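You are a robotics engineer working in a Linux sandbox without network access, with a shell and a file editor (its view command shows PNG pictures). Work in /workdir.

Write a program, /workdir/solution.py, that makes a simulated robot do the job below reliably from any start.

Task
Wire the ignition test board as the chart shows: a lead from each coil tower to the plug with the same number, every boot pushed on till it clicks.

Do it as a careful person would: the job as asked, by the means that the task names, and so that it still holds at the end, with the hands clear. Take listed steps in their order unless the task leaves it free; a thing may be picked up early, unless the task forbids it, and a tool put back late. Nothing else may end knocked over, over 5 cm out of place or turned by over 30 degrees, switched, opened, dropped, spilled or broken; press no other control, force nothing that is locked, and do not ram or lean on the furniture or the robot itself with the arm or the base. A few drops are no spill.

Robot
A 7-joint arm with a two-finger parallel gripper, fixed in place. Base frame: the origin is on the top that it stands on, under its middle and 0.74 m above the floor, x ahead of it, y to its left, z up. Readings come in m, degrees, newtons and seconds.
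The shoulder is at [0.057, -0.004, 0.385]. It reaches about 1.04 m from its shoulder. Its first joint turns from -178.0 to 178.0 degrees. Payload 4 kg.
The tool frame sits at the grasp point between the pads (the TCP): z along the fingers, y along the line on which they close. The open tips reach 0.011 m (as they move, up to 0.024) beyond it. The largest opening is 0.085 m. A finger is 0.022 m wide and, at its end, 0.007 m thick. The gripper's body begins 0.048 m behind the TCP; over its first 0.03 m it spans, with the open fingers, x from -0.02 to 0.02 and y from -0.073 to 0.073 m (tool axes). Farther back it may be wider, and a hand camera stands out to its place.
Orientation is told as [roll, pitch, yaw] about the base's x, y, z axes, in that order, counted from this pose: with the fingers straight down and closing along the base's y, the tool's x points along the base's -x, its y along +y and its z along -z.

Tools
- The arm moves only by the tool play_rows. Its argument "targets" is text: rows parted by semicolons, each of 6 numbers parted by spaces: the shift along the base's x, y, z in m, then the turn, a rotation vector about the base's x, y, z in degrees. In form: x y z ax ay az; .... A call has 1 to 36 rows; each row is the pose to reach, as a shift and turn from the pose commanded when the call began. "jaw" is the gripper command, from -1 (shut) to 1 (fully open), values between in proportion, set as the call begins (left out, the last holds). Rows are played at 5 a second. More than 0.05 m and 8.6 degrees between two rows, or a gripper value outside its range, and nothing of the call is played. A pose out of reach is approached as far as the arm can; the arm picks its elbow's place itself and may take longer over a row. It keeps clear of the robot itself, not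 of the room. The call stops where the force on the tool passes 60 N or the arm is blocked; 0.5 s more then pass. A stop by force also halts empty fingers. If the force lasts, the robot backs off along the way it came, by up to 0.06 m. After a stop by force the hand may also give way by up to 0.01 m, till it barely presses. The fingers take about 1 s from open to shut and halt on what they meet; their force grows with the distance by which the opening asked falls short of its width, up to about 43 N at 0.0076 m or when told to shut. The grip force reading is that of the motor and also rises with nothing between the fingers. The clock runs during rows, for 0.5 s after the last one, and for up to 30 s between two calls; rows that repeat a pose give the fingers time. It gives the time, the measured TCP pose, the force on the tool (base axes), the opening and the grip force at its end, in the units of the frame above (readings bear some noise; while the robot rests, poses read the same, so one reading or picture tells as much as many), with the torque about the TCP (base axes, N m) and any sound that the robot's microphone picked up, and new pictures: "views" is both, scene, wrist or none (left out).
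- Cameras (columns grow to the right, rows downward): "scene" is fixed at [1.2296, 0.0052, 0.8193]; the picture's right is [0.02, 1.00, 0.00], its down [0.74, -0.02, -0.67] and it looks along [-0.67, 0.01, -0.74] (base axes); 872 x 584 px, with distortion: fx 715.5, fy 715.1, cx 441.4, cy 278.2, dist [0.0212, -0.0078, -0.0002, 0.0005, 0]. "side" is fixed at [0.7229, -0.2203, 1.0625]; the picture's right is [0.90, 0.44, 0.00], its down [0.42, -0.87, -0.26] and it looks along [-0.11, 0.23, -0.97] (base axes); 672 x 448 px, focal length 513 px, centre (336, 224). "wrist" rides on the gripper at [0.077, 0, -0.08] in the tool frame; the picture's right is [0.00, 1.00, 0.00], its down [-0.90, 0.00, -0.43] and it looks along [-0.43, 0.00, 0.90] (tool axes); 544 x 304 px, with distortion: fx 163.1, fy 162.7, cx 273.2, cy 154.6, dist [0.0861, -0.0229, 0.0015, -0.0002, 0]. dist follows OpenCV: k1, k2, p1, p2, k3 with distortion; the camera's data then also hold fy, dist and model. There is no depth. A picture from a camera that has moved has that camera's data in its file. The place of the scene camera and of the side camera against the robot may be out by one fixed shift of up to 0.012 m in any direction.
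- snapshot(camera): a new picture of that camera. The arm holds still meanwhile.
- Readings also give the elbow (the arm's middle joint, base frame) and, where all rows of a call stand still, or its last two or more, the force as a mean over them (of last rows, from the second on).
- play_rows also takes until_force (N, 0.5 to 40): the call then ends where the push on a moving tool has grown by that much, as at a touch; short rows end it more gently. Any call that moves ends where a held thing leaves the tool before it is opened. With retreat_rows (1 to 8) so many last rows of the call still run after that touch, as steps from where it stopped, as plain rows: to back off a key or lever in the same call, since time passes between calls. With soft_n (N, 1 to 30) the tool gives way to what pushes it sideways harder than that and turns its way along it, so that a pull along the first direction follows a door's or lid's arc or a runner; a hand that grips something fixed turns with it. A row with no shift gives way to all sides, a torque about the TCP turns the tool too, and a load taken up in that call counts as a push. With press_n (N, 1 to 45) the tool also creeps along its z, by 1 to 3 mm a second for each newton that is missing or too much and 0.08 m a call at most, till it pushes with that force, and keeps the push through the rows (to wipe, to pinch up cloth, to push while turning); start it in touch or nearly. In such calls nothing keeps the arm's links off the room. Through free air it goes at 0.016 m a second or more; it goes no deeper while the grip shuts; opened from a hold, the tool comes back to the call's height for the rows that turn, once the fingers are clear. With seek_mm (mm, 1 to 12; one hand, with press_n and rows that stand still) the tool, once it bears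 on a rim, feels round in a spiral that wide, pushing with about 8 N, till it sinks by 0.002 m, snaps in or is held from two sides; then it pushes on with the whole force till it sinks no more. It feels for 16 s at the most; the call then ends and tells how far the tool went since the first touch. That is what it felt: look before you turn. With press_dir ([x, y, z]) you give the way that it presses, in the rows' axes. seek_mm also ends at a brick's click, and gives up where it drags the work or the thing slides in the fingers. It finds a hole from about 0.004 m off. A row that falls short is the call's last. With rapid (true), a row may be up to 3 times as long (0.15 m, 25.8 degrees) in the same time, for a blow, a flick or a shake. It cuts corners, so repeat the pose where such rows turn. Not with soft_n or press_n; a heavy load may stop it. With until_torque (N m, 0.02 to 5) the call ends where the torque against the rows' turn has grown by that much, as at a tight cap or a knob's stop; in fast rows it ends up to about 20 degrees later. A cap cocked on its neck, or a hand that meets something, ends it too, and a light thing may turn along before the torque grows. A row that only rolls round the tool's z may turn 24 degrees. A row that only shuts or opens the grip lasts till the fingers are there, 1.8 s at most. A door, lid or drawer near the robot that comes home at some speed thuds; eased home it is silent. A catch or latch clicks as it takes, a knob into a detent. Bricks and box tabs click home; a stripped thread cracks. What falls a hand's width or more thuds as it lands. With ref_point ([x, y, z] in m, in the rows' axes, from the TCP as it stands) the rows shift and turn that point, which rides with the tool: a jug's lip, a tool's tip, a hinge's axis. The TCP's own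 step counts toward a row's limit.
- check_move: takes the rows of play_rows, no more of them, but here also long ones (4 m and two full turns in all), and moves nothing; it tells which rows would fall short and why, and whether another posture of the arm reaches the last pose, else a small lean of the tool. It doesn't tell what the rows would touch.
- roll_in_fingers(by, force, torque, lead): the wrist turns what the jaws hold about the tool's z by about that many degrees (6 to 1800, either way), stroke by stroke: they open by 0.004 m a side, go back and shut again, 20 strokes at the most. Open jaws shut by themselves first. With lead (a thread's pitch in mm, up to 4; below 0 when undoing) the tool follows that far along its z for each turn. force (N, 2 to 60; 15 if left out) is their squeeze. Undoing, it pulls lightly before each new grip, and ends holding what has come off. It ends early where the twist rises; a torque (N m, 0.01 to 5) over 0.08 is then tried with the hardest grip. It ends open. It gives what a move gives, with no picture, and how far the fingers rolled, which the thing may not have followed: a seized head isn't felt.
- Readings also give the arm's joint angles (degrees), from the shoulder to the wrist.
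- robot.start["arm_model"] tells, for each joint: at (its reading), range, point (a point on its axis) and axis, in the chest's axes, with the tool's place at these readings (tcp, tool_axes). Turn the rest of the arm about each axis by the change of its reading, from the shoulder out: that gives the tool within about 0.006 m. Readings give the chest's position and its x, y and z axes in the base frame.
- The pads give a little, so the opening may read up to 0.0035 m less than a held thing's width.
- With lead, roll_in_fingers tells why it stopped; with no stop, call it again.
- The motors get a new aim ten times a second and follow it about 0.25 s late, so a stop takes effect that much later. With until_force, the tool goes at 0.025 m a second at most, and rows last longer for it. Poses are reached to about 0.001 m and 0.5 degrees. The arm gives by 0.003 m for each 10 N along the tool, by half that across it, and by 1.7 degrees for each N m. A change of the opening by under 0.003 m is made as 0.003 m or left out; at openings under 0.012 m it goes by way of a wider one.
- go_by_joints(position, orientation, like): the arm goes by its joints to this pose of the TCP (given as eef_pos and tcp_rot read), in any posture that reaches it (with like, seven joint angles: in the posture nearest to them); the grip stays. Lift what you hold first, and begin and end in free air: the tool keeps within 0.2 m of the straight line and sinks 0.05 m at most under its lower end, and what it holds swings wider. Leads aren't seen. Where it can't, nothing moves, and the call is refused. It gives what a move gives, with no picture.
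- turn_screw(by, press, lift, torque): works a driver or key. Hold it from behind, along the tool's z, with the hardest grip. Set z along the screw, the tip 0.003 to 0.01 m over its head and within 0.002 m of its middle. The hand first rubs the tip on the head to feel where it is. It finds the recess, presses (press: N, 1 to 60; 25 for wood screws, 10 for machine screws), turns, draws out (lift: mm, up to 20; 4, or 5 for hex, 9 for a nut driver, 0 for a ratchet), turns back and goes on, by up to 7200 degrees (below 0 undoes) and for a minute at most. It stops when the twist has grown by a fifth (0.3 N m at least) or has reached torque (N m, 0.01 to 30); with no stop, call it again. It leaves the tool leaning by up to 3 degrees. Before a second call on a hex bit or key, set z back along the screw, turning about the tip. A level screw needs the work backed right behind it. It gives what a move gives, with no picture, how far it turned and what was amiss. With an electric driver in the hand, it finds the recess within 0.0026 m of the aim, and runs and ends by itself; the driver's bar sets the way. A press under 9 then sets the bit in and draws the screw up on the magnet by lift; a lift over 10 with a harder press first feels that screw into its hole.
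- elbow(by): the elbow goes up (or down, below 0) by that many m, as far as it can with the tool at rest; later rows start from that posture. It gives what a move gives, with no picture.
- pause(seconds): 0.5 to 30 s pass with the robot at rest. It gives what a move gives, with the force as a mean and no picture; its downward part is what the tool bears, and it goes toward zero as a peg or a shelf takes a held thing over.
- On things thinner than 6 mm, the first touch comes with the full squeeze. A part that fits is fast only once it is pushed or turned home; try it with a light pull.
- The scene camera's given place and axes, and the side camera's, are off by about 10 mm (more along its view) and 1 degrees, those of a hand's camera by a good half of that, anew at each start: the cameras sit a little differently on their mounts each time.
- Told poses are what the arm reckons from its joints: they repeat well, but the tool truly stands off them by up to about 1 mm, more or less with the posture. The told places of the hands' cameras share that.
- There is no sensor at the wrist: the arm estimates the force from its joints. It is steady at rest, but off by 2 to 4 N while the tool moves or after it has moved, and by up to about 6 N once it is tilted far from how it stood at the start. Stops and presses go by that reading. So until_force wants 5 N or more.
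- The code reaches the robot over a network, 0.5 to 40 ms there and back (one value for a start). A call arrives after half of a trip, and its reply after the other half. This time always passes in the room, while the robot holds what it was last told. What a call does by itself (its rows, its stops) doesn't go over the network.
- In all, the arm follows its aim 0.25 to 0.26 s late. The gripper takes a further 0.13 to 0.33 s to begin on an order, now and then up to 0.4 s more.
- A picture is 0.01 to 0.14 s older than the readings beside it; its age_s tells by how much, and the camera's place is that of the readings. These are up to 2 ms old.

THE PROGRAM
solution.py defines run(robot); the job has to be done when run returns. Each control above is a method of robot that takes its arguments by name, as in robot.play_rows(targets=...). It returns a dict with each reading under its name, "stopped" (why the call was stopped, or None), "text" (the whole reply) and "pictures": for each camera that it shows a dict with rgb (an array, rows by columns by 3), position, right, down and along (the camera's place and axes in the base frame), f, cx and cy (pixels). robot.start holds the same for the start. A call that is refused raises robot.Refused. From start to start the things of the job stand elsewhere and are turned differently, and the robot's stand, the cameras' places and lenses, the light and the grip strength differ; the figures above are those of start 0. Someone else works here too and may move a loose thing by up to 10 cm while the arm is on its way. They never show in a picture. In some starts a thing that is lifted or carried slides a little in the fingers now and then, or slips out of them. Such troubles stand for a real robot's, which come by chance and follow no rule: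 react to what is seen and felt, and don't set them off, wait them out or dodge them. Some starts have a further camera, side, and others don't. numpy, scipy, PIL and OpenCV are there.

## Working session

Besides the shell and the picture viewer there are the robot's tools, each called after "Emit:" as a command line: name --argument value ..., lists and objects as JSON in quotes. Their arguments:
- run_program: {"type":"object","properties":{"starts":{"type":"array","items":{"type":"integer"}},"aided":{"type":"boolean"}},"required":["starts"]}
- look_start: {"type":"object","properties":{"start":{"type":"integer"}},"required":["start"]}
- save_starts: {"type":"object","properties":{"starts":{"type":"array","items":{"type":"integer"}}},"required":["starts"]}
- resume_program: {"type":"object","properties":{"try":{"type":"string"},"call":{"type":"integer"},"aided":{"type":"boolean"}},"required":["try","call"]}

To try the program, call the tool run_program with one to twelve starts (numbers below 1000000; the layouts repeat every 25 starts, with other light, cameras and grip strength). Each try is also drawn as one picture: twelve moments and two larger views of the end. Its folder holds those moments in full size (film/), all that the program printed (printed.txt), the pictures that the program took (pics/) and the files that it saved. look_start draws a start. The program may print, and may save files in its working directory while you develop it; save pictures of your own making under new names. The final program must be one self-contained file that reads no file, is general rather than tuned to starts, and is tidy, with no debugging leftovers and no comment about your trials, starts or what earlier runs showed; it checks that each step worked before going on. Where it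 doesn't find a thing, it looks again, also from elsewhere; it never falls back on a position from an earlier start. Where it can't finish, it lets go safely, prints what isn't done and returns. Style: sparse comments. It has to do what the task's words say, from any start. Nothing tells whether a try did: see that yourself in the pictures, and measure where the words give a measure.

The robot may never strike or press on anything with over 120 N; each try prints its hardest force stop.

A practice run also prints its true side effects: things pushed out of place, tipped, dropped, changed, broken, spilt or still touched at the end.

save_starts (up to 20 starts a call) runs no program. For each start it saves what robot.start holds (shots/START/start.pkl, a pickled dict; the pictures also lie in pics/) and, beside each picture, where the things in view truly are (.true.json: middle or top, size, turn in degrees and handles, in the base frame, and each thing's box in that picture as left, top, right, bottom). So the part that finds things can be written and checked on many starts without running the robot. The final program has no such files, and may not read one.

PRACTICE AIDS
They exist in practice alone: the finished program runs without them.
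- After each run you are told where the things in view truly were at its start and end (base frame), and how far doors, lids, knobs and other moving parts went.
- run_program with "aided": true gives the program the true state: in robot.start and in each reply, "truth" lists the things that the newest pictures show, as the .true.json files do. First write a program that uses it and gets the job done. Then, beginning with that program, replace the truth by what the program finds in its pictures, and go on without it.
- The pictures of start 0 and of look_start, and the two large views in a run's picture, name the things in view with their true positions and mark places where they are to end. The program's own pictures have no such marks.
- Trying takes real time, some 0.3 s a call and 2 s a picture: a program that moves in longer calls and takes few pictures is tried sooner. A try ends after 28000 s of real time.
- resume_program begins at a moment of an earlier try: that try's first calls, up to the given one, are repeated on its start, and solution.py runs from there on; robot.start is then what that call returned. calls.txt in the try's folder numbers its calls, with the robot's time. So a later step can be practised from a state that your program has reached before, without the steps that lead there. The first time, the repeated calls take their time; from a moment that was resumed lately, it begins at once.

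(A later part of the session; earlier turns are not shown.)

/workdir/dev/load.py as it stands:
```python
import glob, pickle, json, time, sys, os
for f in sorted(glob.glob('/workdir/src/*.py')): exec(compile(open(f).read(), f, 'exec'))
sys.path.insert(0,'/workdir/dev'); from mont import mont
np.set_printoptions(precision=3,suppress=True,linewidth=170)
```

```bash
cd /workdir && cat src/4_leads.py src/5_world.py
```

```text
BOOT_RADIUS = {"grey": 0.0105, "black": 0.009}
BOOT_BARREL = {"grey": 0.032, "black": 0.055}
BOOT_LENGTH = {"grey": 0.048, "black": 0.075}
CABLE_LENGTH, CABLE_RADIUS = 0.468, 0.0035
OTHER = {"grey": "black", "black": "grey"}


def widest(image, size):
    return cv2.dilate(image, cv2.getStructuringElement(cv2.MORPH_ELLIPSE, (size, size)))


class Sight(View):
    """A hand camera picture with maps of what looks like cable and like boots."""

    def __init__(self, picture, error, board, opening=FULL_OPENING):
        super().__init__(picture, error)
        self.free = self.free_of_hand(opening)
        bench = grid(np.arange(-0.5, 0.5, 0.01), np.arange(-0.19, 0.08, 0.01), [0])
        uv, weight = self.sees(board.to_base(bench[np.abs(bench[:, 0]) > 0.18]))
        colour = self.log_colour(0.6)
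        values = sample(colour, uv[weight > 0]) if (weight > 0).sum() > 30 else colour[::8, ::8].reshape(-1, 3)
        colour -= np.median(values[values[:, 1] >= np.median(values[:, 1])], axis=0)
        light = colour.mean(2)
        blue = colour[..., 2] - colour[..., :2].mean(2)
        smooth = cv2.GaussianBlur(blue, (0, 0), 0.7)
        peak = widest(smooth, 7)
        thin = ramp(smooth - cv2.morphologyEx(smooth, cv2.MORPH_OPEN, np.ones((25, 25))), 0.1, 0.25)
        cable = ramp(smooth, 0.35, np.maximum(peak, 0.6)) * thin * ramp(light, -1.9, -1.6)
        middle = cv2.GaussianBlur(cable, (0, 0), 1.0) + cv2.GaussianBlur(cable, (0, 0), 2.5)
        self.ridge = (middle / np.maximum(widest(middle, 5), 0.5)) ** 3 * ramp(widest(cable, 5), 0.2, 0.7) * self.free
        black = ramp(light, -0.5, -0.95) * ramp(smooth, 0.5, 0.3)
        grey = ramp(light, -1.0, -0.6) * ramp(smooth, 0.02, 0.08) * ramp(smooth, 0.34, 0.22) * ramp(light, 0.45, 0.25)
        self.maps = np.dstack([light, blue, black, grey]).astype(np.float32)

    def free_of_hand(self, opening):
        R = frame(self.picture["along"], np.asarray(self.picture["right"], float)) @ CAMERA_AXES.T
        spheres = hand_spheres(opening)
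        spheres = spheres[spheres[:, 2] > -0.075]
        around = unit(grid(*[(-1, 0, 1)] * 3))
        skin = spheres[:, None, :3] + around * (spheres[:, None, 3:] + 0.0015) - CAMERA_AT
        uv = self.project(skin @ R.T + self.picture["position"])[0]
        free = np.ones(self.rgb.shape[:2], np.uint8)
        for i, j in zip(*np.nonzero(norm(spheres[:, None, :3] - spheres[:, :3]) < 0.028)):
            if i <= j and spheres[i, 1] * spheres[j, 1] >= 0:
                cv2.fillConvexPoly(free, cv2.convexHull(np.int32(np.vstack([uv[i], uv[j]]))), 0)
        return free.astype(np.float32)

    def sees(self, points):
        """Pixel positions, and a weight that is zero where a point is hidden and falls with its distance."""
        uv, seen = self.project(points)
        return uv, seen * (sample(self.free, uv) > 0.9) * ramp(norm(points - self.position), 0.6, 0.33)


def cable_evidence(sights, points):
    """How well each point lies on a cable's middle line in the pictures that show it, and their number."""
    total = count = 0
    for sight in sights:
        uv, weight = sight.sees(points)
        total, count = total + sample(sight.ridge, uv) * weight, count + weight
    return total / (count + 0.5), count


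def cable_cloud(sights, world):
    """Points on the cables, found along the rays through each picture's cable pixels."""
    found = [np.zeros((0, 3))]
    depths = 0.07 * 1.012 ** np.arange(170)
    for sight in sights:
        rows, columns = np.nonzero(sight.ridge > 0.8)
        if len(rows) == 0:
            continue
        points = sight.position + sight.rays(np.column_stack([columns, rows]))[:, None] * depths[:, None]
        local = world.board.to_local(points)
        possible = (local[..., 2] > np.where(local[..., 1] < -0.2, -0.12, -0.002)) & (local[..., 2] < 0.38)
        possible &= (np.abs(local[..., 0]) < np.where(local[..., 2] < 0.06, 0.62, 0.42)) & (local[..., 1] > -0.42)
        score = np.zeros(possible.shape)
        evidence, count = cable_evidence(sights, points[possible])
        score[possible] = evidence * (count > 2.2)
        points = points[np.arange(len(score)), score.argmax(1)][score.max(1) > 0.45]
        near = points[:, None] + unit(points - sight.position)[:, None] * np.linspace(-0.003, 0.003, 7)[:, None]
        evidence = cable_evidence(sights, near)[0]
        found.append(near[np.arange(len(near)), evidence.argmax(1)][evidence.max(1, initial=0) > 0.55])
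    points = np.vstack(found)
    points = points[(world.board_distance(points) > 0) & (world.room_distance(points) > 0.002)]
    _, cell, count = np.unique(np.round(points / 0.003), axis=0, return_inverse=True, return_counts=True)
    points = np.column_stack([np.bincount(cell.ravel(), points[:, i]) / count for i in range(3)])
    tree = cKDTree(points)
    return points[(tree.query_ball_point(points, 0.008, return_length=True) >= 4)
                  & (tree.query_ball_point(points, 0.02, return_length=True) >= 9)]


class Boot:
    def __init__(self, kind, mouth, axis, quality=1.0):
        self.kind, self.mouth, self.axis, self.quality = kind, mouth, axis, quality
        self.radius = BOOT_RADIUS[kind]
        self.tail = mouth - BOOT_LENGTH[kind] * axis
        self.middle = (mouth + self.tail) / 2

    def distance(self, points):
        ends = self.mouth - 0.6 * self.radius * self.axis, self.tail + 0.012 * self.axis
        return segment_distance(points, *ends) - self.radius

    def shown(self, sights):
        return cable_evidence(sights, np.array([self.mouth, self.tail]))[1].min()

    def evidence(self, sights):
        return boot_evidence(sights, self.kind, self.tail[None], self.axis[None])[0]

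    def looks_off(self, sights):
        """Whether the pictures show that a seated boot is gone, or stands too high."""
        if len(sights) < 3 or self.shown(sights) < 3:
            return False
        rises = np.array([-0.002, 0, 0.002, 0.007, 0.011, 0.015, 0.019, 0.023])[:, None]
        scores = boot_evidence(sights, self.kind, self.tail + rises * UP, np.tile(self.axis, (len(rises), 1)))
        return scores[:3].max() < max(0.3, scores[3:].max() - 0.04)


def boot_evidence(sights, kind, tails, axes):
    """How well boots with these tails and axes fit the pictures, by their colour, outline and cable."""
    length, barrel, radius = BOOT_LENGTH[kind], BOOT_BARREL[kind], BOOT_RADIUS[kind]
    stations = np.r_[0.006, 0.011, np.linspace(length - barrel + 0.002, length - 0.003, 5)]
    radii = np.interp(stations, [0, length - barrel], [0.005, radius])[:, None]
    line = tails[:, None] + stations[:, None] * axes[:, None]
    mouths = tails + length * axes
    behind = tails[:, None] - np.array([0.003, 0.007, 0.012])[:, None] * axes[:, None]
    arc = np.radians([-40, 0, 40])[:, None]
    channel = 2 if kind == "black" else 3
    total = count = 0
    for sight in sights:
        ray = line[:, 3] - sight.position
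        blur = 1.3 * norm(ray)[:, None, None] / sight.focal[0]
        ray = unit(ray)
        side = unit(np.cross(axes, ray))
        onward = np.cross(ray, side)
        bulge = np.cross(side, axes)
        bulge *= np.where(dot(bulge, onward) < 0, -1, 1)[:, None]
        rim = mouths[:, None] + radius * (np.cos(arc) * bulge[:, None] + np.sin(arc) * side[:, None])
        outline = np.concatenate([line + radii * side[:, None], line - radii * side[:, None], rim], 1)
        outward = np.stack([side] * 7 + [-side] * 7 + [onward] * 3, 1)
        uv, weight = sight.sees(np.concatenate([outline - blur * outward, outline + blur * outward, line, behind], 1))
        values = sample(sight.maps, uv)
        inside, outside, core = values[:, :17], values[:, 17:34], values[:, 34:41]
        step = inside - outside
        lighter = np.maximum(-step[..., 0], 0) / 0.3 if kind == "black" else np.abs(step[..., 0]) / 0.5
        edge = np.hypot(lighter, step[..., 1] / (0.3 if kind == "black" else 0.12))
        edge = edge / (1 + edge) * (0.4 + 0.6 * inside[..., channel])
        joint = ramp(values[:, 41, 1] - core[:, 0, 1], 0, 0.6)
        score = (0.75 * edge[:, :14].mean(1) + 0.3 * edge[:, 14:].mean(1) + 0.25 * core[..., channel].mean(1)
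                 + 0.1 * joint + 0.1 * sample(sight.ridge, uv[:, 41:]).mean(1) - 0.2 * ramp(core[:, :3, 1], 0.4, 0.7).mean(1))
        weight = weight[:, 34:].min(1)
        total, count = total + score * weight, count + weight
    return total / (count + 0.3) * ramp(count, 1.0, 2.2)


def fit_boot(sights, kind, tail, axis, spread=1.0, rounds=12):
    random = np.random.default_rng(0)
    half = BOOT_LENGTH[kind] / 2
    best = np.r_[tail + half * axis, half * axis]
    scale = np.diag([0.003] * 3 + [0.004] * 3) * spread
    for _ in range(rounds):
        tries = np.vstack([best, best + random.normal(size=(90, 6)) @ scale])
        axes = unit(tries[:, 3:])
        tries[:, 3:] = half * axes
        score = boot_evidence(sights, kind, tries[:, :3] - tries[:, 3:], axes)
        elite = tries[np.argsort(-score)[:14]]
        scale = np.linalg.cholesky(0.6 * np.cov(elite.T) + 0.4 * scale.T @ scale + 1e-9 * np.eye(6)).T
        best = elite[:7].mean(0)
    axis = unit(best[3:])
    return Boot(kind, best[:3] + half * axis, axis, score.max())


def distinct(boots, taken=()):
    """The boots that don't overlap a surer one, or one of those taken."""
    kept = []
    for boot in sorted(boots, key=lambda b: -b.quality):
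        if all(min(b.distance(boot.middle), boot.distance(b.middle)) > 0.005 for b in [*kept, *taken]):
            kept.append(boot)
    return kept


def find_boots(sights, cloud, known):
    """The boots at the ends of the cables and at the places where some were before."""
    fits = [fit_boot(sights, b.kind, b.tail, b.axis, 1.0, 6) for b in known]
    if len(cloud) >= 10:
        tangents = np.array([np.linalg.eigh(np.cov(cloud[near].T))[1][:, 2]
                             for near in cKDTree(cloud).query(cloud, 9)[1]])
        axes = np.vstack([tangents, -tangents])
        tails = np.vstack([cloud, cloud]) + 0.002 * axes
        for kind in BOOT_LENGTH:
            score = boot_evidence(sights, kind, tails, axes)
            for _ in range(12):
                i = score.argmax()
                if score[i] < 0.2:
                    break
                fits.append(fit_boot(sights, kind, tails[i], axes[i], 1.3, 6))
                score[(norm(tails - tails[i]) < 0.012) & (axes @ axes[i] > 0.6)] = 0
    fits = [fit_boot(sights, b.kind, b.tail, b.axis, 0.5) for b in fits if b.quality > 0.42]
    return [b for b in fits if b.quality > 0.66]


def trace(cable, boot, others):
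    """Follows the cable from a boot: the likeliest line, and for each other boot the likeliest line that ends there."""
    step, limit = 0.008, 0.0065
    bends = np.vstack([np.zeros(2)] + [size * heading(np.arange(n) * 2 * np.pi / n)[:, :2]
                                       for size, n in ((0.14, 6), (0.3, 8), (0.5, 8))])
    lines, ways, costs = boot.tail[None, None], -boot.axis[None], np.zeros(1)
    joined, sure = {}, None
    for count in range(1, int(1.25 * CABLE_LENGTH / step)):
        across = frame(ways, np.array([0.37, 0.61, 0.7]))[..., :2]
        ways = unit(ways[:, None] + bends @ transposed(across))
        ends = lines[:, None, -1] + step * ways
        off = np.minimum(cable.query(ends, distance_upper_bound=limit)[0], limit)
        costs = (costs[:, None] + (off / 0.004) ** 2 + 5 * dot(bends, bends)).ravel()
        ends, ways = ends.reshape(-1, 3), ways.reshape(-1, 3)
        order = np.argsort(costs)[:1500]
        cells = np.round(np.hstack([ends[order] / 0.004, ways[order] / 0.4])) @ 1000.0 ** np.arange(-1, 2, 0.5)
        keep = order[np.sort(np.unique(cells, return_index=True)[1])[:160]]
        lines = np.concatenate([lines[keep // len(bends)], ends[keep, None]], 1)
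        ways, costs = ways[keep], costs[keep]
        if count <= 8 or (costs[0] < 15 + 0.7 * count and count * step <= CABLE_LENGTH):
            sure = lines[0]
        for other in others:
            miss = norm(lines[:, -1] - other.tail)
            total = costs + (miss / 0.005) ** 2 + 8 * (1 - ways @ other.axis)
            total += ((count * step - CABLE_LENGTH) / 0.02) ** 2
            i = total.argmin()
            if miss[i] < 0.012 and total[i] < joined.get(other, (np.inf,))[0]:
                joined[other] = total[i], lines[i]
    return sure, joined
def box_distance(points, box, bottom=-1.0):
    x0, x1, y0, y1, top = box
    low, high = np.array([x0, y0, bottom]), np.array([x1, y1, top])
    out = np.maximum(low - points, points - high)
    return norm(over(out)) + np.minimum(out.max(-1), 0)


def post_distance(points, centre, radius, top):
    aside = np.hypot(points[..., 0] - centre[0], points[..., 1] - centre[1]) - radius
    above = points[..., 2] - top
    return np.hypot(over(aside), over(above)) + np.minimum(np.maximum(aside, above), 0)


def segment_distance(points, a, b):
    share = np.clip(dot(points - a, b - a) / dot(b - a, b - a), 0, 1)
    return norm(points - a - share[..., None] * (b - a))


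def blocks_distance(local):
    return np.min([box_distance(local, box) for box in (RAIL, COIL, COIL_EARS, BLOCK)], axis=0)


class World:
    """What is known of the bench: the board, the chart, the boots and the cables."""

    def __init__(self, board, shoulder):
        self.board, self.shoulder = board, shoulder
        self.chart = None
        self.loose, self.seated = [], {}
        self.lines, self.partner = {}, {}
        self.set_cloud(np.zeros((0, 3)))

    @property
    def near(self):
        """The way along the board toward the robot's side."""
        return self.board.R[:, 0] * np.sign(self.board.to_local(self.shoulder)[0])

    @property
    def back(self):
        return self.board.R[:, 1]

    def set_cloud(self, points):
        self.cloud, self.cable, self.arches = points, cKDTree(points), cKDTree(points[points[:, 2] > 0.06])

    def update(self, sights):
        """Replaces what was known of the part of the bench that these pictures show."""
        evidence, count = cable_evidence(sights, self.cloud)
        fresh = cable_cloud(sights, self)
        stays = (count < 2.2) | (evidence > 0.45)
        if len(fresh):
            stays &= cKDTree(fresh).query(self.cloud)[0] > 0.006
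        self.set_cloud(np.vstack([self.cloud[stays], fresh]))
        seated = list(self.seated.values())
        found = distinct(filter(self.may_rest, find_boots(sights, fresh, self.loose)), seated)
        unseen = [b for b in self.loose if b.shown(sights) < 2.2 or b.evidence(sights) > 0.5]
        self.loose = found + distinct(unseen, seated + found)
        self.pair_up()
        self.drop_ghosts()

    def may_rest(self, boot):
        points = self.board.to_local([boot.mouth, boot.middle, boot.tail])
        return min(points[:, 2].min(), blocks_distance(points).min()) > 0.002 and self.room_distance(boot.middle) > 0

    def pair_up(self):
        """Traces the leads; each boot gets its cable's line and, where that was followed through, its partner."""
        wired = {b: self.seated.get((OTHER[kind], number)) for (kind, number), b in self.seated.items()}
        unwired = self.loose + [b for b, mate in wired.items() if mate is None]
        self.lines, self.partner, links = {}, {}, []
        for boot in self.loose + list(wired):
            others = [b for b in unwired if b.kind != boot.kind] if boot in unwired else [wired[boot]]
            self.lines[boot], joined = trace(self.cable, boot, others)
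            links += [(cost, boot, other, line) for other, (cost, line) in joined.items() if cost < 90]
        for _, boot, other, line in sorted(links, key=lambda link: link[0]):
            if boot not in self.partner and other not in self.partner:
                self.partner[boot], self.partner[other] = other, boot
                self.lines[boot], self.lines[other] = line, line[::-1]

    def drop_ghosts(self):
        """Forgets points in the air that belong to no lead."""
        traced = cKDTree(np.vstack([np.zeros((0, 3)), *self.lines.values()]))
        real = (self.cloud[:, 2] < 0.07) | (traced.query(self.cloud)[0] < 0.02)
        for boot in self.seated.values():
            real |= norm(self.cloud - boot.tail - 0.06 * UP) < (0.17 if boot in self.partner else 0.28)
        self.set_cloud(self.cloud[real])

    def without(self, line, boots=()):
        """The same bench with a stretch of cable and some boots left out."""
        rest = copy.copy(self)
        rest.set_cloud(self.cloud[cKDTree(line).query(self.cloud)[0] > np.where(self.cloud[:, 2] > 0.03, 0.011, 0.0065)])
        rest.loose = [b for b in self.loose if b not in boots]
        return rest

    def lifted(self, boot):
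        return self.without(self.lines[boot], [boot, self.partner.get(boot)])

    def covered(self, boot):
        """From 0 to 1, how surely another lead lies across this one."""
        own, most = self.lines[boot], 0
        for other, line in self.lines.items():
            offset = np.vstack([line, other.middle, other.mouth])[:, None] - own
            rises = offset[(norm(offset[..., :2]) < 0.01) & (np.abs(offset[..., 2]) < 0.03), 2]
            if other not in (boot, self.partner.get(boot)) and len(rises):
                most = max(most, ramp(rises.mean(), 0, 0.004))
        return most

    def is_far(self, boot):
        return (boot.middle - self.board.origin) @ self.near < 0

    def expect_arch(self, a, b):
        """Adds the cable that should now stand between two points."""
        angle = np.linspace(0, np.pi, 40)[:, None]
        height = 0.85 * np.sqrt(max(CABLE_LENGTH ** 2 - dot(b - a, b - a), 0)) / 2
        arch = a + (b - a) * (1 - np.cos(angle)) / 2 + height * np.sin(angle) * UP
        self.set_cloud(np.vstack([self.cloud, arch]))

    def board_distance(self, points):
        local = self.board.to_local(points)
        distance = box_distance(local, PLATE[:4] + (0.08,))
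        near = distance < 0.05
        p = local[near]
        parts = [box_distance(p, PLATE), blocks_distance(p)]
        nearest = np.column_stack([np.abs(np.abs(p[:, 0]) - 0.07), p[:, 1:]])
        parts += [post_distance(nearest, (0.035, PLUGS[0, 1]), *size) for size in ((0.0095, 0.046), (0.0053, 0.079))]
        parts += [post_distance(np.abs(p), TOWERS[1], *size) for size in ((0.0115, 0.057), (0.007, 0.078))]
        distance[near] = np.min(parts, axis=0)
        return distance

    def room_distance(self, points):
        """Distance from the chart, the wall behind it and the robot's own stand."""
        if self.chart is None:
            chart = box_distance(self.board.to_local(points), (-0.36, 0.36, 0.1, 0.5, 0.28))
        else:
            p = self.chart.to_local(points)
            face = p[..., 2] * np.sin(CHART_LEAN) - p[..., 1] * np.cos(CHART_LEAN)
            box = box_distance(p, (-CHART_HALF_WIDTH, CHART_HALF_WIDTH, 0, CHART_DEPTH, CHART_HEIGHT))
            chart = np.maximum(face, box) - 0.006
        wall = 0.36 - self.board.to_local(points)[..., 1]
        return np.min([chart, wall, box_distance(points, (-0.1, 0.125, -0.125, 0.21, 0.105), 0.06),
                       post_distance(points, (0, 0), 0.1, 0.07), post_distance(points, (0.06, 0), 0.055, 0.45),
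                       post_distance(points, (-0.055, 0.17), 0.04, 2.0)], axis=0)

    def boot_distance(self, points):
        distance = np.ones(points.shape[:-1])
        low = points[..., 2] < 0.25
        p, nearest = points[low], distance[low]
        for boot in self.loose + list(self.seated.values()):
            near = np.abs(p - boot.middle).max(-1) < 0.13
            nearest[near] = np.minimum(nearest[near], boot.distance(p[near]))
        distance[low] = nearest
        return distance

    def gaps(self, points, radii):
        """Gap between each sphere and the hard things."""
        return np.min([points[..., 2], self.board_distance(points), self.room_distance(points) - 0.004,
                       self.boot_distance(points)], axis=0) - radii

    def ground_cost(self, points):
        """How bad each point of the bench is as a place for a boot that is to be picked up again."""
        local = self.board.to_local(points)
        reach = norm((points - self.shoulder)[..., :2])
        room = np.min([blocks_distance(local * [1, 1, 0]), self.room_distance(points + 0.07 * UP) - 0.02,
                       self.boot_distance(points + 0.01 * UP) + 0.01], axis=0)
        cost = 20 * over(0.25 - reach) + 30 * over(reach - 0.58) + 70 * over(0.055 - room)
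        cost += 15 * over(-0.15 - local[..., 1]) + 25 * over(0.025 - self.cable.query(points)[0])
        on_bench = (local[..., 1] > -0.185) & (np.abs(local[..., 0]) < 0.52)
        return np.where(on_bench & (room > 0.02) & (reach < 0.68), cost, np.inf)


def brushing(points, radii, cable, margin):
    """How badly each set of spheres gets into the cables."""
    depth = margin + radii + CABLE_RADIUS - cable.query(points, distance_upper_bound=np.max(radii) + 0.01 + margin)[0]
    depth = np.clip(depth, 0, margin + 0.025)
    return (depth + 25 * over(depth - margin) ** 2).sum(-1)


def arm_spheres(kin, q, spheres):
    points = np.concatenate([spheres_at(spheres, *kin.forward(q)[:2]), kin.link_points(q)], -2)
    return points, np.r_[spheres[:, 3], np.full(points.shape[-2] - len(spheres), kin.LINK_RADIUS)]


def along(world, kin, q, stations, R, spheres, least):
    """From each posture, the postures through a row of tool positions, and their cost; infinite where blocked."""
    postures, cost = [], 0
    for position in stations:
        q, error = kin.follow(q, position, R, 6)
        points, radii = arm_spheres(kin, q, spheres)
        free = (error < 0.002) & (world.gaps(points, radii).min(-1) > least)
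        cost = cost + np.where(free, kin.strain(q) / len(stations), np.inf) + 6 * brushing(points, radii, world.cable, 0.008)
        postures.append(q)
    return np.stack(postures, -2), cost


def best_way(world, kin, start, goal, spheres, heights, hazard=None):
    """The cost and the postures of the best of a family of ways between two postures."""
    share = np.linspace(0, 1, 25)
    lifts = ramp(np.minimum(share, 1 - share), 0, 0.22)[:, None]
    seeds, places = [], []
    for progress in (share[:, None], ramp(share, 0.14, 0.86)[:, None]):
        line = start + progress * (goal - start)
        curved, axes = kin.forward(line)[:2]
        asides = 0, -0.09 * world.back, 0.09 * world.back, 0.12 * world.near, -0.1 * axes[..., 2]
        for base, aside, height in itertools.product((curved, curved[0] + progress * (curved[-1] - curved[0])),
                                                     asides, heights):
            seeds.append(line)
            places.append(base + lifts * (aside + over(height - (base + aside)[:, 2:]) * UP))
    seeds, places = np.array(seeds), np.array(places)
    axes = kin.forward(seeds)[1]
    q, error = kin.follow(seeds, places, axes, 5)
    jumps = np.abs(np.diff(q, axis=1)).max((1, 2))
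    good = (error.max(1) < 0.004) & (jumps < 0.25 + np.abs(goal - start).max() / 10)
    q, places, axes = q[good], places[good], axes[good]
    costs = norm(np.diff(places, axis=1)).sum(1) + 2 * np.minimum(kin.strain(q), 3).mean(1)
    if hazard:
        costs += hazard(places, axes)
    best = np.inf, None
    ends = np.linspace(0, 1, 2 * len(share) - 1)
    for i in np.argsort(costs):
        if costs[i] > best[0] - 0.15:
            break
        way = np.vstack([np.stack([q[i, :-1], (q[i, :-1] + q[i, 1:]) / 2], 1).reshape(-1, 7), goal])
        points, radii = arm_spheres(kin, way, spheres)
        cost = costs[i] + 5 * brushing(points, radii, world.cable, 0.015).sum()
        if cost < best[0]:
            gap = world.gaps(points, radii).min(-1)
            allowed = np.minimum(gap[0] + 0.08 * ends, gap[-1] + 0.08 * ends[::-1]) - 0.003
            cost += 3 * over(np.minimum(allowed, 0.04) - gap).sum()
            if cost < best[0] and np.all(gap >= np.minimum(allowed, 0.015)):
                best = cost, way
    return best


def free_way(world, arm, goal):
    return best_way(world, arm.kin, arm.q, goal, hand_spheres(arm.opening), (0, 0.17, 0.25, 0.33, 0.4, 0.48))


def viewpoints(world, arm, random, patch, earlier, rolled, keep_out):
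    """Postures from which the hand camera sees a patch (centre, radius, distance, facing) unlike the earlier ones."""
    centre, radius, distance, facing = patch
    count, kin = 3000, arm.kin
    plane = frame(facing, world.board.R[:, 0])
    targets = centre + radius * np.vstack([np.zeros(3), heading(np.arange(6) * np.pi / 3)]) @ plane.T
    slant = np.radians(65) * np.sqrt(random.random((count, 1)))
    away = (np.sin(slant) * heading(random.uniform(0, 2 * np.pi, count)) + np.cos(slant) * UP) @ plane.T
    stretch = random.uniform(0.85, 1.6, count)
    eyes = centre + away * distance * stretch[:, None]
    camera = frame(-away + random.normal(0, 0.3, (count, 3)), heading(random.uniform(0, 2 * np.pi, count)))
    camera[::2] = turn(random.normal(0, 0.25, (count // 2, 3))) @ arm.R @ CAMERA_AXES
    local = (targets - eyes[:, None]) @ camera
    x, y = np.moveaxis(local[..., :2] / np.maximum(local[..., 2:], 1e-3), -1, 0)
    shown = (np.abs(x) < 1.3) & (y > -0.8) & (y < np.where(np.abs(x) < 0.25, 0.5, 0.18))
    rays = targets + np.linspace(0.15, 0.9, 8)[:, None, None, None] * (eyes[:, None] - targets)
    shown &= np.all(world.room_distance(rays) > np.minimum(world.room_distance(targets), 0.005), axis=0)
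    axes = camera @ CAMERA_AXES.T
    positions = eyes - axes @ CAMERA_AT
    cost = 5 * (1 - shown.mean(1)) + 3 * stretch + 0.8 * slant[:, 0] ** 2
    cost += np.maximum(0.8 * norm(rotvec_of(axes @ arm.R.T)), 2.5 * norm(positions - arm.position))
    for view in earlier:
        cost += 6 * np.exp(-(norm(away - unit(view.position - centre)) / 0.38) ** 2)
        cost += rolled * np.exp(-(norm(camera[..., 0] - view.R[:, 0]) / 0.6) ** 2)
    keep = shown[:, 0] & (shown.mean(1) > 0.5)
    q, strain = kin.postures(positions[keep], axes[keep])
    cost = np.where(strain < 1.2, cost[keep, None] + strain + 0.3 * norm(q - arm.q), np.inf)
    q, cost = q[np.arange(len(q)), cost.argmin(1)], cost.min(1, initial=np.inf)
    order = np.argsort(cost)[:np.isfinite(cost).sum()]
    for first in range(0, len(order), 100):
        batch = q[order[first:first + 100]]
        points, radii = arm_spheres(kin, batch, hand_spheres(FULL_OPENING))
        free = (world.gaps(points, radii).min(-1) > 0.04) & (brushing(points, radii, world.cable, 0.03) == 0)
        if keep_out:
            free &= (box_distance(world.board.to_local(points), keep_out) - radii).min(-1) > 0
        yield from batch[free]
```

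```bash
cd /workdir && cat dev/hooks.py dev/show.sh build.sh; cat dev/data6.py; ls runs dev
```

```text
import pickle, time, sys, traceback
np.set_printoptions(precision=2,suppress=True,linewidth=200)
LOG=open('log.txt','w'); CAP=1500
def say(*a): print(*a,file=LOG,flush=True)
class Proxy:
    def __init__(s,r): s.r=r; s.start=r.start; s.Refused=r.Refused; s.n=0; s.last=None; s.clock=0; s.log=open('replies.txt','w'); s.joints=0
    def __getattr__(s,name):
        f=getattr(s.r,name)
        def g(**k):
            s.n+=1; s.joints+=name=='go_by_joints'
            try: out=f(**k)
            except s.Refused as e: say('REFUSED',s.n,name,str(e)[:150]); raise
            s.last=out; s.clock=out.get('clock',s.clock)
            for p in out.get('pictures',{}).values(): p['truth']=out.get('truth')
            kk={a:(b if a!='targets' else len(b.split(';'))) for a,b in k.items()} if name!='go_by_joints' else ''
            s.log.write(f"#{s.n} {name} {kk}\n{out['text']}\n"); s.log.flush()
            heard=[l[7:] for l in out['text'].splitlines() if l.startswith('heard')]
            short=[l[l.find('(row')+5:][:45] for l in out['text'].splitlines() if 'out of reach' in l]
            F=np.array(out.get('contact_force',[0,0,0]))
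            if 'seek_mm' in k and heard==['snap']: return out
            if out.get('stopped') or heard or short or norm(F)>12:
                say(f'   ! #{s.n}',name[:4],'seek' if 'seek_mm' in k else f"uf{k['until_force']}" if 'until_force' in k else '',str(out.get('stopped') or '').replace('stopped in ','').replace('the force on the tool','F')[:48],*heard,*short,cm(np.array(out['eef_pos'])),F.round().astype(int),out.get('grip_width'))
            return out
        return g
T0=time.time(); LOOKS=[0]
def boot_rec(b): return (b.kind,b.mouth,b.axis,b.quality)
def world_rec(w):
    return dict(board=w.board.pose,shoulder=w.shoulder,chart=w.chart and w.chart.pose,loose=[boot_rec(b) for b in w.loose],seated={k:boot_rec(b) for k,b in w.seated.items()},cloud=w.cloud.copy())
def cm(p): return '['+' '.join(str(int(x)) for x in np.round((JOB.world.board.to_local(p) if JOB.world else p)*100))+']'
def ang(v): return int(np.degrees(np.arctan2(*(v@JOB.world.board.R)[1::-1])))
def stamp(): return f'#{PROXY.n} t{PROXY.clock:.0f}'
_update=World.update
def update(w,sights,*a):
    before=world_rec(w); r=_update(w,sights,*a); LOOKS[0]+=1
    pickle.dump(dict(before=before,after=world_rec(w),pics=[s.picture for s in sights],error=JOB.error,q=JOB.arm.q,call=PROXY.n,seats=JOB.seats),open(f'look{LOOKS[0]:02d}.pkl','wb'))
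    say(f' L{LOOKS[0]} {stamp()} n{len(sights)}:',' '.join(f"{b.kind[0]}{cm(b.middle)}{b.quality*10:.0f}{'S' if w.partner.get(b) in w.seated.values() else 'P' if b in w.partner else ''}" for b in w.loose))
    return r
World.update=update
_init=Job.__init__
def init(s,robot):
    global JOB,PROXY; JOB=s; s.world=None; PROXY=Proxy(robot); pickle.dump(robot.start,open('start.pkl','wb')); _init(s,PROXY)
Job.__init__=init
def wrap(owner,name,before=None,after=None):
    f=getattr(owner,name) if owner else globals()[name]
    def g(*a,**k):
        if before: before(*a)
        r=f(*a,**k)
        if after: after(r,*a)
        return r
    if owner: setattr(owner,name,g)
    else: globals()[name]=g
def spy(tag,grip=None,**extra):
    arm=JOB.arm; r=PROXY.play_rows(targets='0 0 0 0 0 0',views='both'); T=[x for x in r.get('truth') or [] if 'boot' in x['name']]
    rec=dict(tag=tag,p=arm.position,R=arm.R,w=arm.opening,pics=r['pictures'],truth=r.get('truth'),error=JOB.error,board=JOB.world.board.pose,call=PROXY.n,**extra)
    if grip and T:
        rec['grip']=(grip.kind,grip.mouth,grip.axis,grip.bend)
        mid=arm.position+arm.R@(grip.mouth-BOOT_LENGTH[grip.kind]/2*grip.axis); t=min(T,key=lambda x:norm(x['centre']-mid))
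        a=arm.R@grip.axis; y=arm.R[:,1]; n=np.cross(y,a); n*=np.sign(n@arm.R[:,2]); d=(t['centre']-mid)*1e3
        say(f"   spy #{PROXY.n} in hand {d@a:.0f} {d@y:.0f} {d@n:.0f} tilt {t['tilt']}")
    pickle.dump(rec,open(f'spy{PROXY.n:04d}.pkl','wb'))
def cap(s):
    if PROXY.clock>CAP: raise Unfinished('time cap')
def planned(name):
    def after(p,w,kin,b,*a):
        line=f'  {name} {b.kind[0]}{cm(b.middle)} {p.cost:.1f}'
        if p.grasp:
            P,R=kin.forward(p.way)[:2]; line+=f' at {cm(p.grasp.position)}'
            if p.choice:
                c=p.choice; line+=f' ({c.cost:.1f}) h{ang(-R[-1][:,2])} dip{np.degrees(np.arcsin(-R[-1][2,2])):.0f}'
                line+=f' s{ang(c.grip.hanging(R[-1]))} spot{cm(c.spot)}' if c.spot is not None else f' mid{cm(P[24])}'
            else: line+=f' mid{cm(P[24])} to{cm(P[-1])} way{ang(P[-1]-P[-4])}'
        say(line)
    wrap(None,name,None,after)
for n in ('plan_fitting','plan_fetch','plan_drag','plan_shift'): planned(n)
wrap(Job,'next_step',cap)
wrap(Job,'start_lead',lambda s,n:say(f'START {n} {stamp()} sb{s.setbacks} mv{s.moves}'))
wrap(Job,'finish_lead',lambda s,f,k:say(f'FINISH {k[0]} {k[1]} {stamp()} sb{s.setbacks} mv{s.moves}'))
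wrap(Job,'take',None,lambda r,s,*a:r or say(f'  take FAILED {stamp()} w{s.arm.opening}'))
wrap(Job,'put_back',lambda s,*a:(say(f'  put_back {stamp()} w{s.arm.opening} at {cm(s.arm.position)}'),spy('put_back')))
wrap(Job,'push_on',lambda s,g,*a:spy('hover',g),lambda r,s,g,*a:r or (say(f'  push FAILED {stamp()}'),spy('failed',g)))
wrap(Job,'carry',None,lambda r,s,p,kind,b:r and kind=='cable' and spy('laid'))
wrap(Arm,'run',None,lambda r,s,way,*a:r or say(f'  run FAILED {stamp()} {cm(s.kin.forward(way[0])[0])}->{cm(s.kin.forward(way[-1])[0])} w{s.opening}'))
wrap(Boot,'looks_off',None,lambda r,b,s:r and say(f'  looks off {b.kind}{cm(b.middle)} {b.evidence(s):.2f} {stamp()}'))
wrap(None,'free_way',None,lambda r,w,arm,g:r[0]>4 and np.isfinite(r[0]) and say(f'  way cost {r[0]:.1f} {cm(arm.position)}->{cm(arm.kin.forward(g)[0])} {stamp()}'))
_main=run
def run(robot):
    try: _main(robot)
    except Exception: say(traceback.format_exc()); print(traceback.format_exc()[-300:])
    say('END',stamp(),f'real {time.time()-T0:.0f} cpu {time.process_time():.0f} joints {PROXY.joints}',' '.join(f'{k[0]}{n}' for k,n in sorted(JOB.world.seated)))
#!/bin/bash
# show.sh RUN [first last]: log between two call numbers
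awk -v a=${2:-0} -v b=${3:-99999} '{ if (match($0,/#[0-9]+/)) n=substr($0,RSTART+1,RLENGTH-1)+0; if (n>=a && n<=b) print }' /workdir/runs/$1/log.txt | sed -E 's/  +/ /g; s/plan_//' | cut -c1-${W:-150}
#!/bin/bash
cd /workdir
: > solution.py
first=1
for f in src/*.py "$@"; do
  [ $first = 1 ] || printf '\n\n' >> solution.py
  first=0
  cat $f >> solution.py
done
python3 -c "import ast;ast.parse(open('solution.py').read())"
exec(open('/workdir/dev/load.py').read())
def load6(s):
    L=pickle.load(open(f'/workdir/runs/006_start{s}/log.pkl','rb'))
    f=f'/workdir/dev/cal6_{s}.pkl'
    if not os.path.exists(f):
        e,b=calibrate([p for p in L['P'] if p],Place(*L['rough'])); pickle.dump((e,b.pose),open(f,'wb'))
    e,b=pickle.load(open(f,'rb'))
    truth=json.load(open(glob.glob(f'/workdir/shots/{s}/pics/*scene.true.json')[0]))['things']
    return [View(p,e) for p in L['P'] if p],[View(p,e) for p in L['S'] if p],Place(*b),truth,L
def true_boots(things):
    out=[]
    for x in things:
        if 'boot' in x['name']:
            y=np.radians(x['yaw']+90); t=np.radians(x['tilt'])
            out.append(('black' if x['name'].startswith('long') else 'grey',np.array(x['centre']),heading(y),t,x.get('foot_top_z')))
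    return out
def compare(boots,things):
    T=true_boots(things); used=set()
    for b in boots:
        k=min(range(len(T)),key=lambda i:norm(T[i][1]-b.middle)); kind,c,h,t,ft=T[k]
        d=b.middle-c
        if norm(d)>0.015 or kind!=b.kind: print('  FALSE',b.kind,b.middle,b.axis,round(b.quality,2),round(norm(d),3)); continue
        used.add(k); h=h*np.sign(h@b.axis)
        s=unit(np.cross(b.axis,UP)); u=np.cross(s,b.axis)
        print(f'  {b.kind:5} q {b.quality:.2f} along {d@b.axis*1e3:5.1f} side {d@s*1e3:5.1f} up {d@u*1e3:5.1f} yaw {np.degrees(np.arcsin(np.cross(h,unit(b.axis*[1,1,0]))[2])):5.1f} tilt {np.degrees(np.arccos(abs(b.axis[2]))):.0f}/{np.degrees(t):.0f} z {c[2]}')
    return [T[i][:2] for i in range(len(T)) if i not in used]
def top(pts,b,boots=(),lines=(),zmax=.02):
    im=np.full((460,1300,3),255,'uint8')
    l=b.to_local(pts)
    f=lambda p:(int(650+p[0]*1000),int(140-p[1]*1000))
    cv2.rectangle(im,f((-.17,-.167)),f((.17,.073)),(200,200,200))
    for p in np.vstack([TOWERS,PLUGS]): cv2.circle(im,f(p),6,(200,160,0),1)
    for p in l[np.argsort(l[:,2])]:
        c=cv2.applyColorMap(np.uint8([[np.clip((p[2]+.004)/(zmax+.004),0,1)*255]]),cv2.COLORMAP_JET)[0,0][::-1]
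        cv2.circle(im,f(p),2,tuple(int(x) for x in c),-1)
    for x in boots:
        cv2.line(im,f(b.to_local(x.tail)),f(b.to_local(x.mouth)),(0,0,0) if x.kind=='black' else (150,150,150),9)
    for i,x in enumerate(lines):
        cv2.polylines(im,[np.int32([f(p) for p in b.to_local(x)])],False,[(255,0,255),(0,0,0),(0,120,0),(120,60,0)][i%4],1)
    return im
def world_from(r):
    w=World(Place(*r['board']),r.get('shoulder',np.array([.057,-.004,.385]))); w.chart=r['chart'] is not None and Place(*r['chart']) or None
    w.loose=[Boot(*b) for b in r['loose']]; w.seated={k:Boot(*b) for k,b in r['seated'].items()}; w.set_cloud(r['cloud'])
    return w
def load_look(run,n):
    L=pickle.load(open(f'/workdir/runs/{run}/look{n:02d}.pkl','rb')); b=Place(*L['after']['board'])
    L['sights']=[Sight(p,L['error'],b) for p in L['pics']]; L['board']=b
    L['kin']=Kinematics(pickle.load(open(f'/workdir/runs/{run}/start.pkl','rb')))
    t={}
    for p in L['pics']:
        for x in p.get('truth') or []: t[(x['name'],tuple(np.round(x['centre'],2)))]=x
    L['truth']=list(t.values())
    return L
def overlay(s,w=None,cloud=None,boots=(),scale=1.0):
    im=cv2.resize(s.rgb,None,fx=scale,fy=scale,interpolation=cv2.INTER_CUBIC)
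    f=lambda p:np.int32((s.project(np.asarray(p))[0]+.5)*scale)
    if w is not None: cloud=w.cloud; boots=w.loose
    if cloud is not None and len(cloud):
        for u in f(cloud)[s.project(cloud)[1]]: im[u[1],u[0]]=(255,255,0)
    for b in boots:
        if s.project(b.middle)[1]: cv2.line(im,tuple(f(b.tail)),tuple(f(b.mouth)),(255,0,0) if b.kind=='black' else (0,255,0),1)
    return im
dev:
base0.py
cal6_0.pkl
cal6_1.pkl
cal6_12.pkl
cal6_5.pkl
data6.py
dry.py
e1.py
e2.py
e3.py
e4.py
e5.py
e6.py
e7.py
e8.py
fitgeo.py
grips.py
hooks.py
kin0.py
landing.py
load.py
mont.py
old_world.py
prof.py
rough.pkl
show.sh
x0.py

runs:
002_start8
003_start8
004_start8
005_start8
006_start0
006_start1
006_start12
006_start5
007_start7
007_start8
008_start0
008_start10
008_start7
008_start8
009_start0
009_start12
009_start17
009_start4
009_start7
009_start8
010_start0
010_start1
010_start12
010_start2
010_start3
010_start5
010_start6
010_start7
011_start12
012_start12
013_start12
014_start12
015_start0
015_start1
015_start12
015_start2
015_start3
015_start5
```

```bash
cd /workdir && W=150 dev/show.sh 015_start2 | head -150
```

```text
 L1 #40 t53 n6: b[20 -2 1]11P b[25 10 1]10P g[31 11 1]9P g[26 -4 1]8P
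START 1 #40 t53 sb0 mv0
 L2 #48 t62 n4: b[24 10 1]11P b[20 -2 1]11P g[26 -4 1]8P g[31 11 1]9P
 fitting g[26 -4 1] 1.8 at [26 -5 3] (1.1) h-128 dip45 s-23 spot[27 -8 0]
 spy #66 in hand 2 -0 3 tilt 5
 ! #69 play seek row 3: it sank and bears again, or is held from [2 1 10] [-1 1 0] 0.0224
 ! #70 play uf36 row 7: F changed by as much as was asked; the co [2 1 10] [-4 1 0] 0.0224
 ! #74 play seek row 3: it sank and bears again, or is held from [3 3 10] [-2 0 1] 0.0224
 ! #75 play uf36 row 7: F changed by as much as was asked; the co [3 3 10] [-2 1 1] 0.0224
 ! #79 play seek row 3: it sank and bears again, or is held from [2 1 10] [-2 0 -1] 0.0224
 ! #80 play uf36 row 7: F changed by as much as was asked; the co [2 1 10] [-3 0 1] 0.0224
 push FAILED #81 t141
 spy #82 in hand 1 0 3 tilt 8
 put_back #86 t152 w0.0224 at [26 -5 10]
 ! #88 play uf10 row 13: F changed by as much as was asked; the c [26 -5 4] [-1 -1 -2] 0.0224
 L3 #110 t188 n6: b[24 10 1]10P g[30 12 1]8P g[26 -4 3]8P b[27 -5 1]7P
 L4 #123 t209 n6: g[-20 -9 1]8 b[-26 -10 1]7 b[24 10 1]10P g[30 12 1]8P g[26 -4 3]8P b[27 -5 1]7P
START 1 #123 t209 sb1 mv0
 L5 #131 t222 n4: b[24 10 1]10P g[26 -4 3]8P g[31 11 1]8P b[27 -5 1]7P g[-20 -9 1]8 b[-26 -10 1]7
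 fitting g[26 -4 3] 1.4 at [25 -5 4] (0.8) h-128 dip52 s-35 spot[24 -12 0]
 spy #149 in hand 1 0 2 tilt 1
 L6 #171 t296 n6: b[17 -10 3]9S b[25 10 1]9 g[31 11 1]8 g[-20 -9 1]8 b[-26 -10 1]7
FINISH black 1 #171 t296 sb0 mv0
 L7 #179 t306 n4: b[16 -10 3]11S b[25 10 1]9P g[31 11 1]8P g[-20 -9 1]8 b[-26 -10 1]7
 fitting b[16 -10 3] 0.4 at [16 -11 5] (0.3) h-56 dip35 mid[3 -12 17]
 spy #192 in hand 0 0 -1 tilt 0
 L8 #212 t362 n6: g[-20 -9 1]7 b[25 10 1]9P g[31 11 1]8P b[-26 -10 1]7
START 2 #212 t362 sb0 mv0
 L9 #224 t381 n5: b[24 11 1]10P g[30 11 1]8P g[-20 -9 1]7 b[-26 -10 1]7
 fetch g[30 11 1] 3.6 at [36 -11 3] mid[43 -13 36] to[21 -7 4] way165
 L10 #254 t436 n6: b[39 -23 1]9P g[42 -18 1]8P g[-20 -9 1]7 b[-26 -10 1]7
START 2 #254 t436 sb0 mv1
 L11 #263 t448 n4: b[39 -23 1]10P g[42 -18 1]8P g[-20 -9 1]7 b[-26 -10 1]7
 fitting g[42 -18 1] 2.3 at [41 -17 2] (1.3) h135 dip45 s29 spot[18 12 0]
 spy #276 in hand 1 0 1 tilt 2
 ! #279 play seek row 3: it sank and bears again, or is held from [-4 -2 10] [3 2 1] 0.0224
 ! #280 play uf36 row 7: F changed by as much as was asked; the co [-4 -2 10] [0 2 2] 0.0224
 ! #284 play seek row 3: it sank and bears again, or is held from [-4 -2 10] [0 2 0] 0.0224
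 ! #285 play uf36 row 7: F changed by as much as was asked; the co [-4 -2 10] [0 2 1] 0.0224
 ! #289 play seek row 3: it sank and bears again, or is held from [-4 -2 10] [0 0 2] 0.0224
 ! #290 play uf36 row 7: F changed by as much as was asked; the co [-4 -2 10] [-1 2 0] 0.0224
 push FAILED #291 t517
 spy #292 in hand 2 -0 1 tilt 6
 put_back #296 t531 w0.0224 at [41 -17 9]
 L12 #317 t562 n6: g[42 -18 1]8P b[11 -19 1]8P g[-20 -9 1]7 b[-26 -10 1]7
 L13 #332 t584 n6: b[11 -19 1]9P g[42 -18 1]8P g[-20 -9 1]7 b[-26 -10 1]7
START 2 #332 t584 sb1 mv1
 L14 #341 t596 n4: g[42 -18 1]8P b[11 -19 1]9P g[-20 -9 1]7 b[-26 -10 1]7
 fitting g[42 -18 1] 2.5 at [41 -17 3] (1.5) h135 dip52 s29 spot[18 12 0]
 spy #358 in hand 4 1 0 tilt 3
 L15 #378 t667 n6: g[-20 -9 1]7 b[-26 -10 1]7
FINISH black 2 #378 t667 sb0 mv0
 L16 #395 t694 n6: b[-26 -10 1]11P b[-39 -10 1]10 g[-20 -9 1]8P g[-33 -11 2]8
 L17 #411 t719 n6: b[-26 -10 1]11 b[-39 -10 1]10 g[-20 -9 1]8 g[-33 -11 2]8
 L18 #423 t736 n6: b[-26 -10 1]11 b[-39 -10 1]10 g[-20 -9 1]8 g[-33 -11 2]8
FINISH black 2 #423 t736 sb1 mv0
 L19 #440 t761 n6: b[-26 -10 1]10P b[-3 -16 3]9S g[-20 -9 1]8P b[-39 -10 1]10 g[-33 -11 2]8
 fitting b[-3 -16 3] 0.8 at [-3 -17 6] (0.3) h-44 dip35 mid[9 -15 22]
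 spy #451 in hand -1 -0 -3 tilt 3
 L20 #475 t822 n6: b[-39 -10 1]10 b[-26 -10 1]10P g[-20 -9 1]8P g[-33 -11 2]8
START 3 #475 t822 sb0 mv0
 L21 #497 t864 n6: b[-39 -10 1]10P b[-26 -10 1]10P g[-20 -9 1]8P g[-33 -12 1]7P
 L22 #515 t900 n5: b[-26 -10 1]10P g[-33 -11 1]8P g[-20 -9 1]8P b[-39 -10 1]10P
 fetch g[-20 -9 1] 5.2 at [-14 -31 3] mid[10 -4 46] to[18 -19 4] way-104
 L23 #548 t958 n6: g[20 3 1]8 b[-39 -10 1]10P g[-33 -11 1]8P
START 3 #548 t958 sb0 mv1
 L24 #556 t968 n4: b[18 5 1]10P g[20 3 1]8P b[-39 -10 1]10P g[-33 -11 1]8P
 fitting g[20 3 1] inf
 L25 #566 t982 n5: b[18 5 1]8P g[20 3 1]8P b[-39 -10 1]10P g[-33 -11 1]8P
 fetch g[20 3 1] 3.6 at [20 -19 3] mid[37 -14 36] to[18 -10 4] way-179
 L26 #601 t1045 n6: b[41 -16 1]10P g[40 -5 1]8P b[-39 -10 1]10P g[-33 -11 1]8P
START 3 #601 t1045 sb0 mv2
 L27 #610 t1056 n4: b[41 -17 1]11P g[40 -4 1]8P b[-39 -10 1]10P g[-33 -11 1]8P
 fitting g[40 -4 1] 2.1 at [39 -4 3] (1.0) h135 dip45 s29 spot[19 13 0]
 spy #628 in hand 2 -0 2 tilt 1
 L28 #650 t1126 n6: g[-3 0 15]8 g[-3 1 18]7 b[-39 -10 1]10P g[-33 -11 1]8P
FINISH black 3 #650 t1126 sb0 mv0
 L29 #663 t1144 n6: b[12 6 3]10S b[-39 -10 1]10P g[-33 -11 1]8P g[-3 0 15]8 g[-3 1 18]7
 fitting b[12 6 3] 1.2 at [13 5 5] (0.9) h-32 dip52 mid[13 -8 27]
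 spy #676 in hand -1 0 -1 tilt 0
 L30 #698 t1210 n6: b[-39 -10 1]10P g[-33 -11 1]8P
START 4 #698 t1210 sb0 mv0
 L31 #715 t1244 n6: b[-39 -10 1]10P g[-33 -12 1]7P
 L32 #731 t1271 n5: b[-39 -10 1]10P g[-33 -12 1]7P
 fetch g[-33 -12 1] 6.5 at [-34 -34 2] mid[7 -19 45] to[18 -13 4] way-164
 L33 #771 t1345 n6: b[41 -5 1]11P g[36 -2 1]8P
START 4 #771 t1345 sb0 mv1
 L34 #780 t1358 n4: b[41 -5 1]10P g[36 -2 1]8P
 fitting g[36 -2 1] inf
 L35 #792 t1373 n5: b[41 -4 1]10P g[36 -2 1]7P
 fetch g[36 -2 1] 3.3 at [19 -14 3] mid[36 -13 39] to[18 -13 4] way-179
 L36 #820 t1421 n6: b[42 -17 1]10
START 4 #820 t1421 sb0 mv2
 L37 #832 t1437 n5: b[42 -17 1]10P g[35 -25 1]8P
 fetch b[42 -17 1] 4.9 at [21 -7 3] mid[35 -11 37] to[18 -7 4] way165
 L38 #865 t1494 n6: b[40 -5 1]11P g[42 -14 1]8P
START 4 #865 t1494 sb0 mv3
 L39 #873 t1506 n4: b[40 -5 1]11P g[42 -14 1]7P
 fitting g[42 -14 1] inf
 L40 #888 t1528 n5: b[41 -5 1]10P g[42 -14 1]8P
 fetch g[42 -14 1] 3.5 at [19 -12 3] mid[20 4 38] to[21 -13 4] way-89
 L41 #930 t1610 n6: g[28 8 1]8
END #930 t1610 real 1390 cpu 140 joints 113 b1 b2 b3 g1 g2 g3
```

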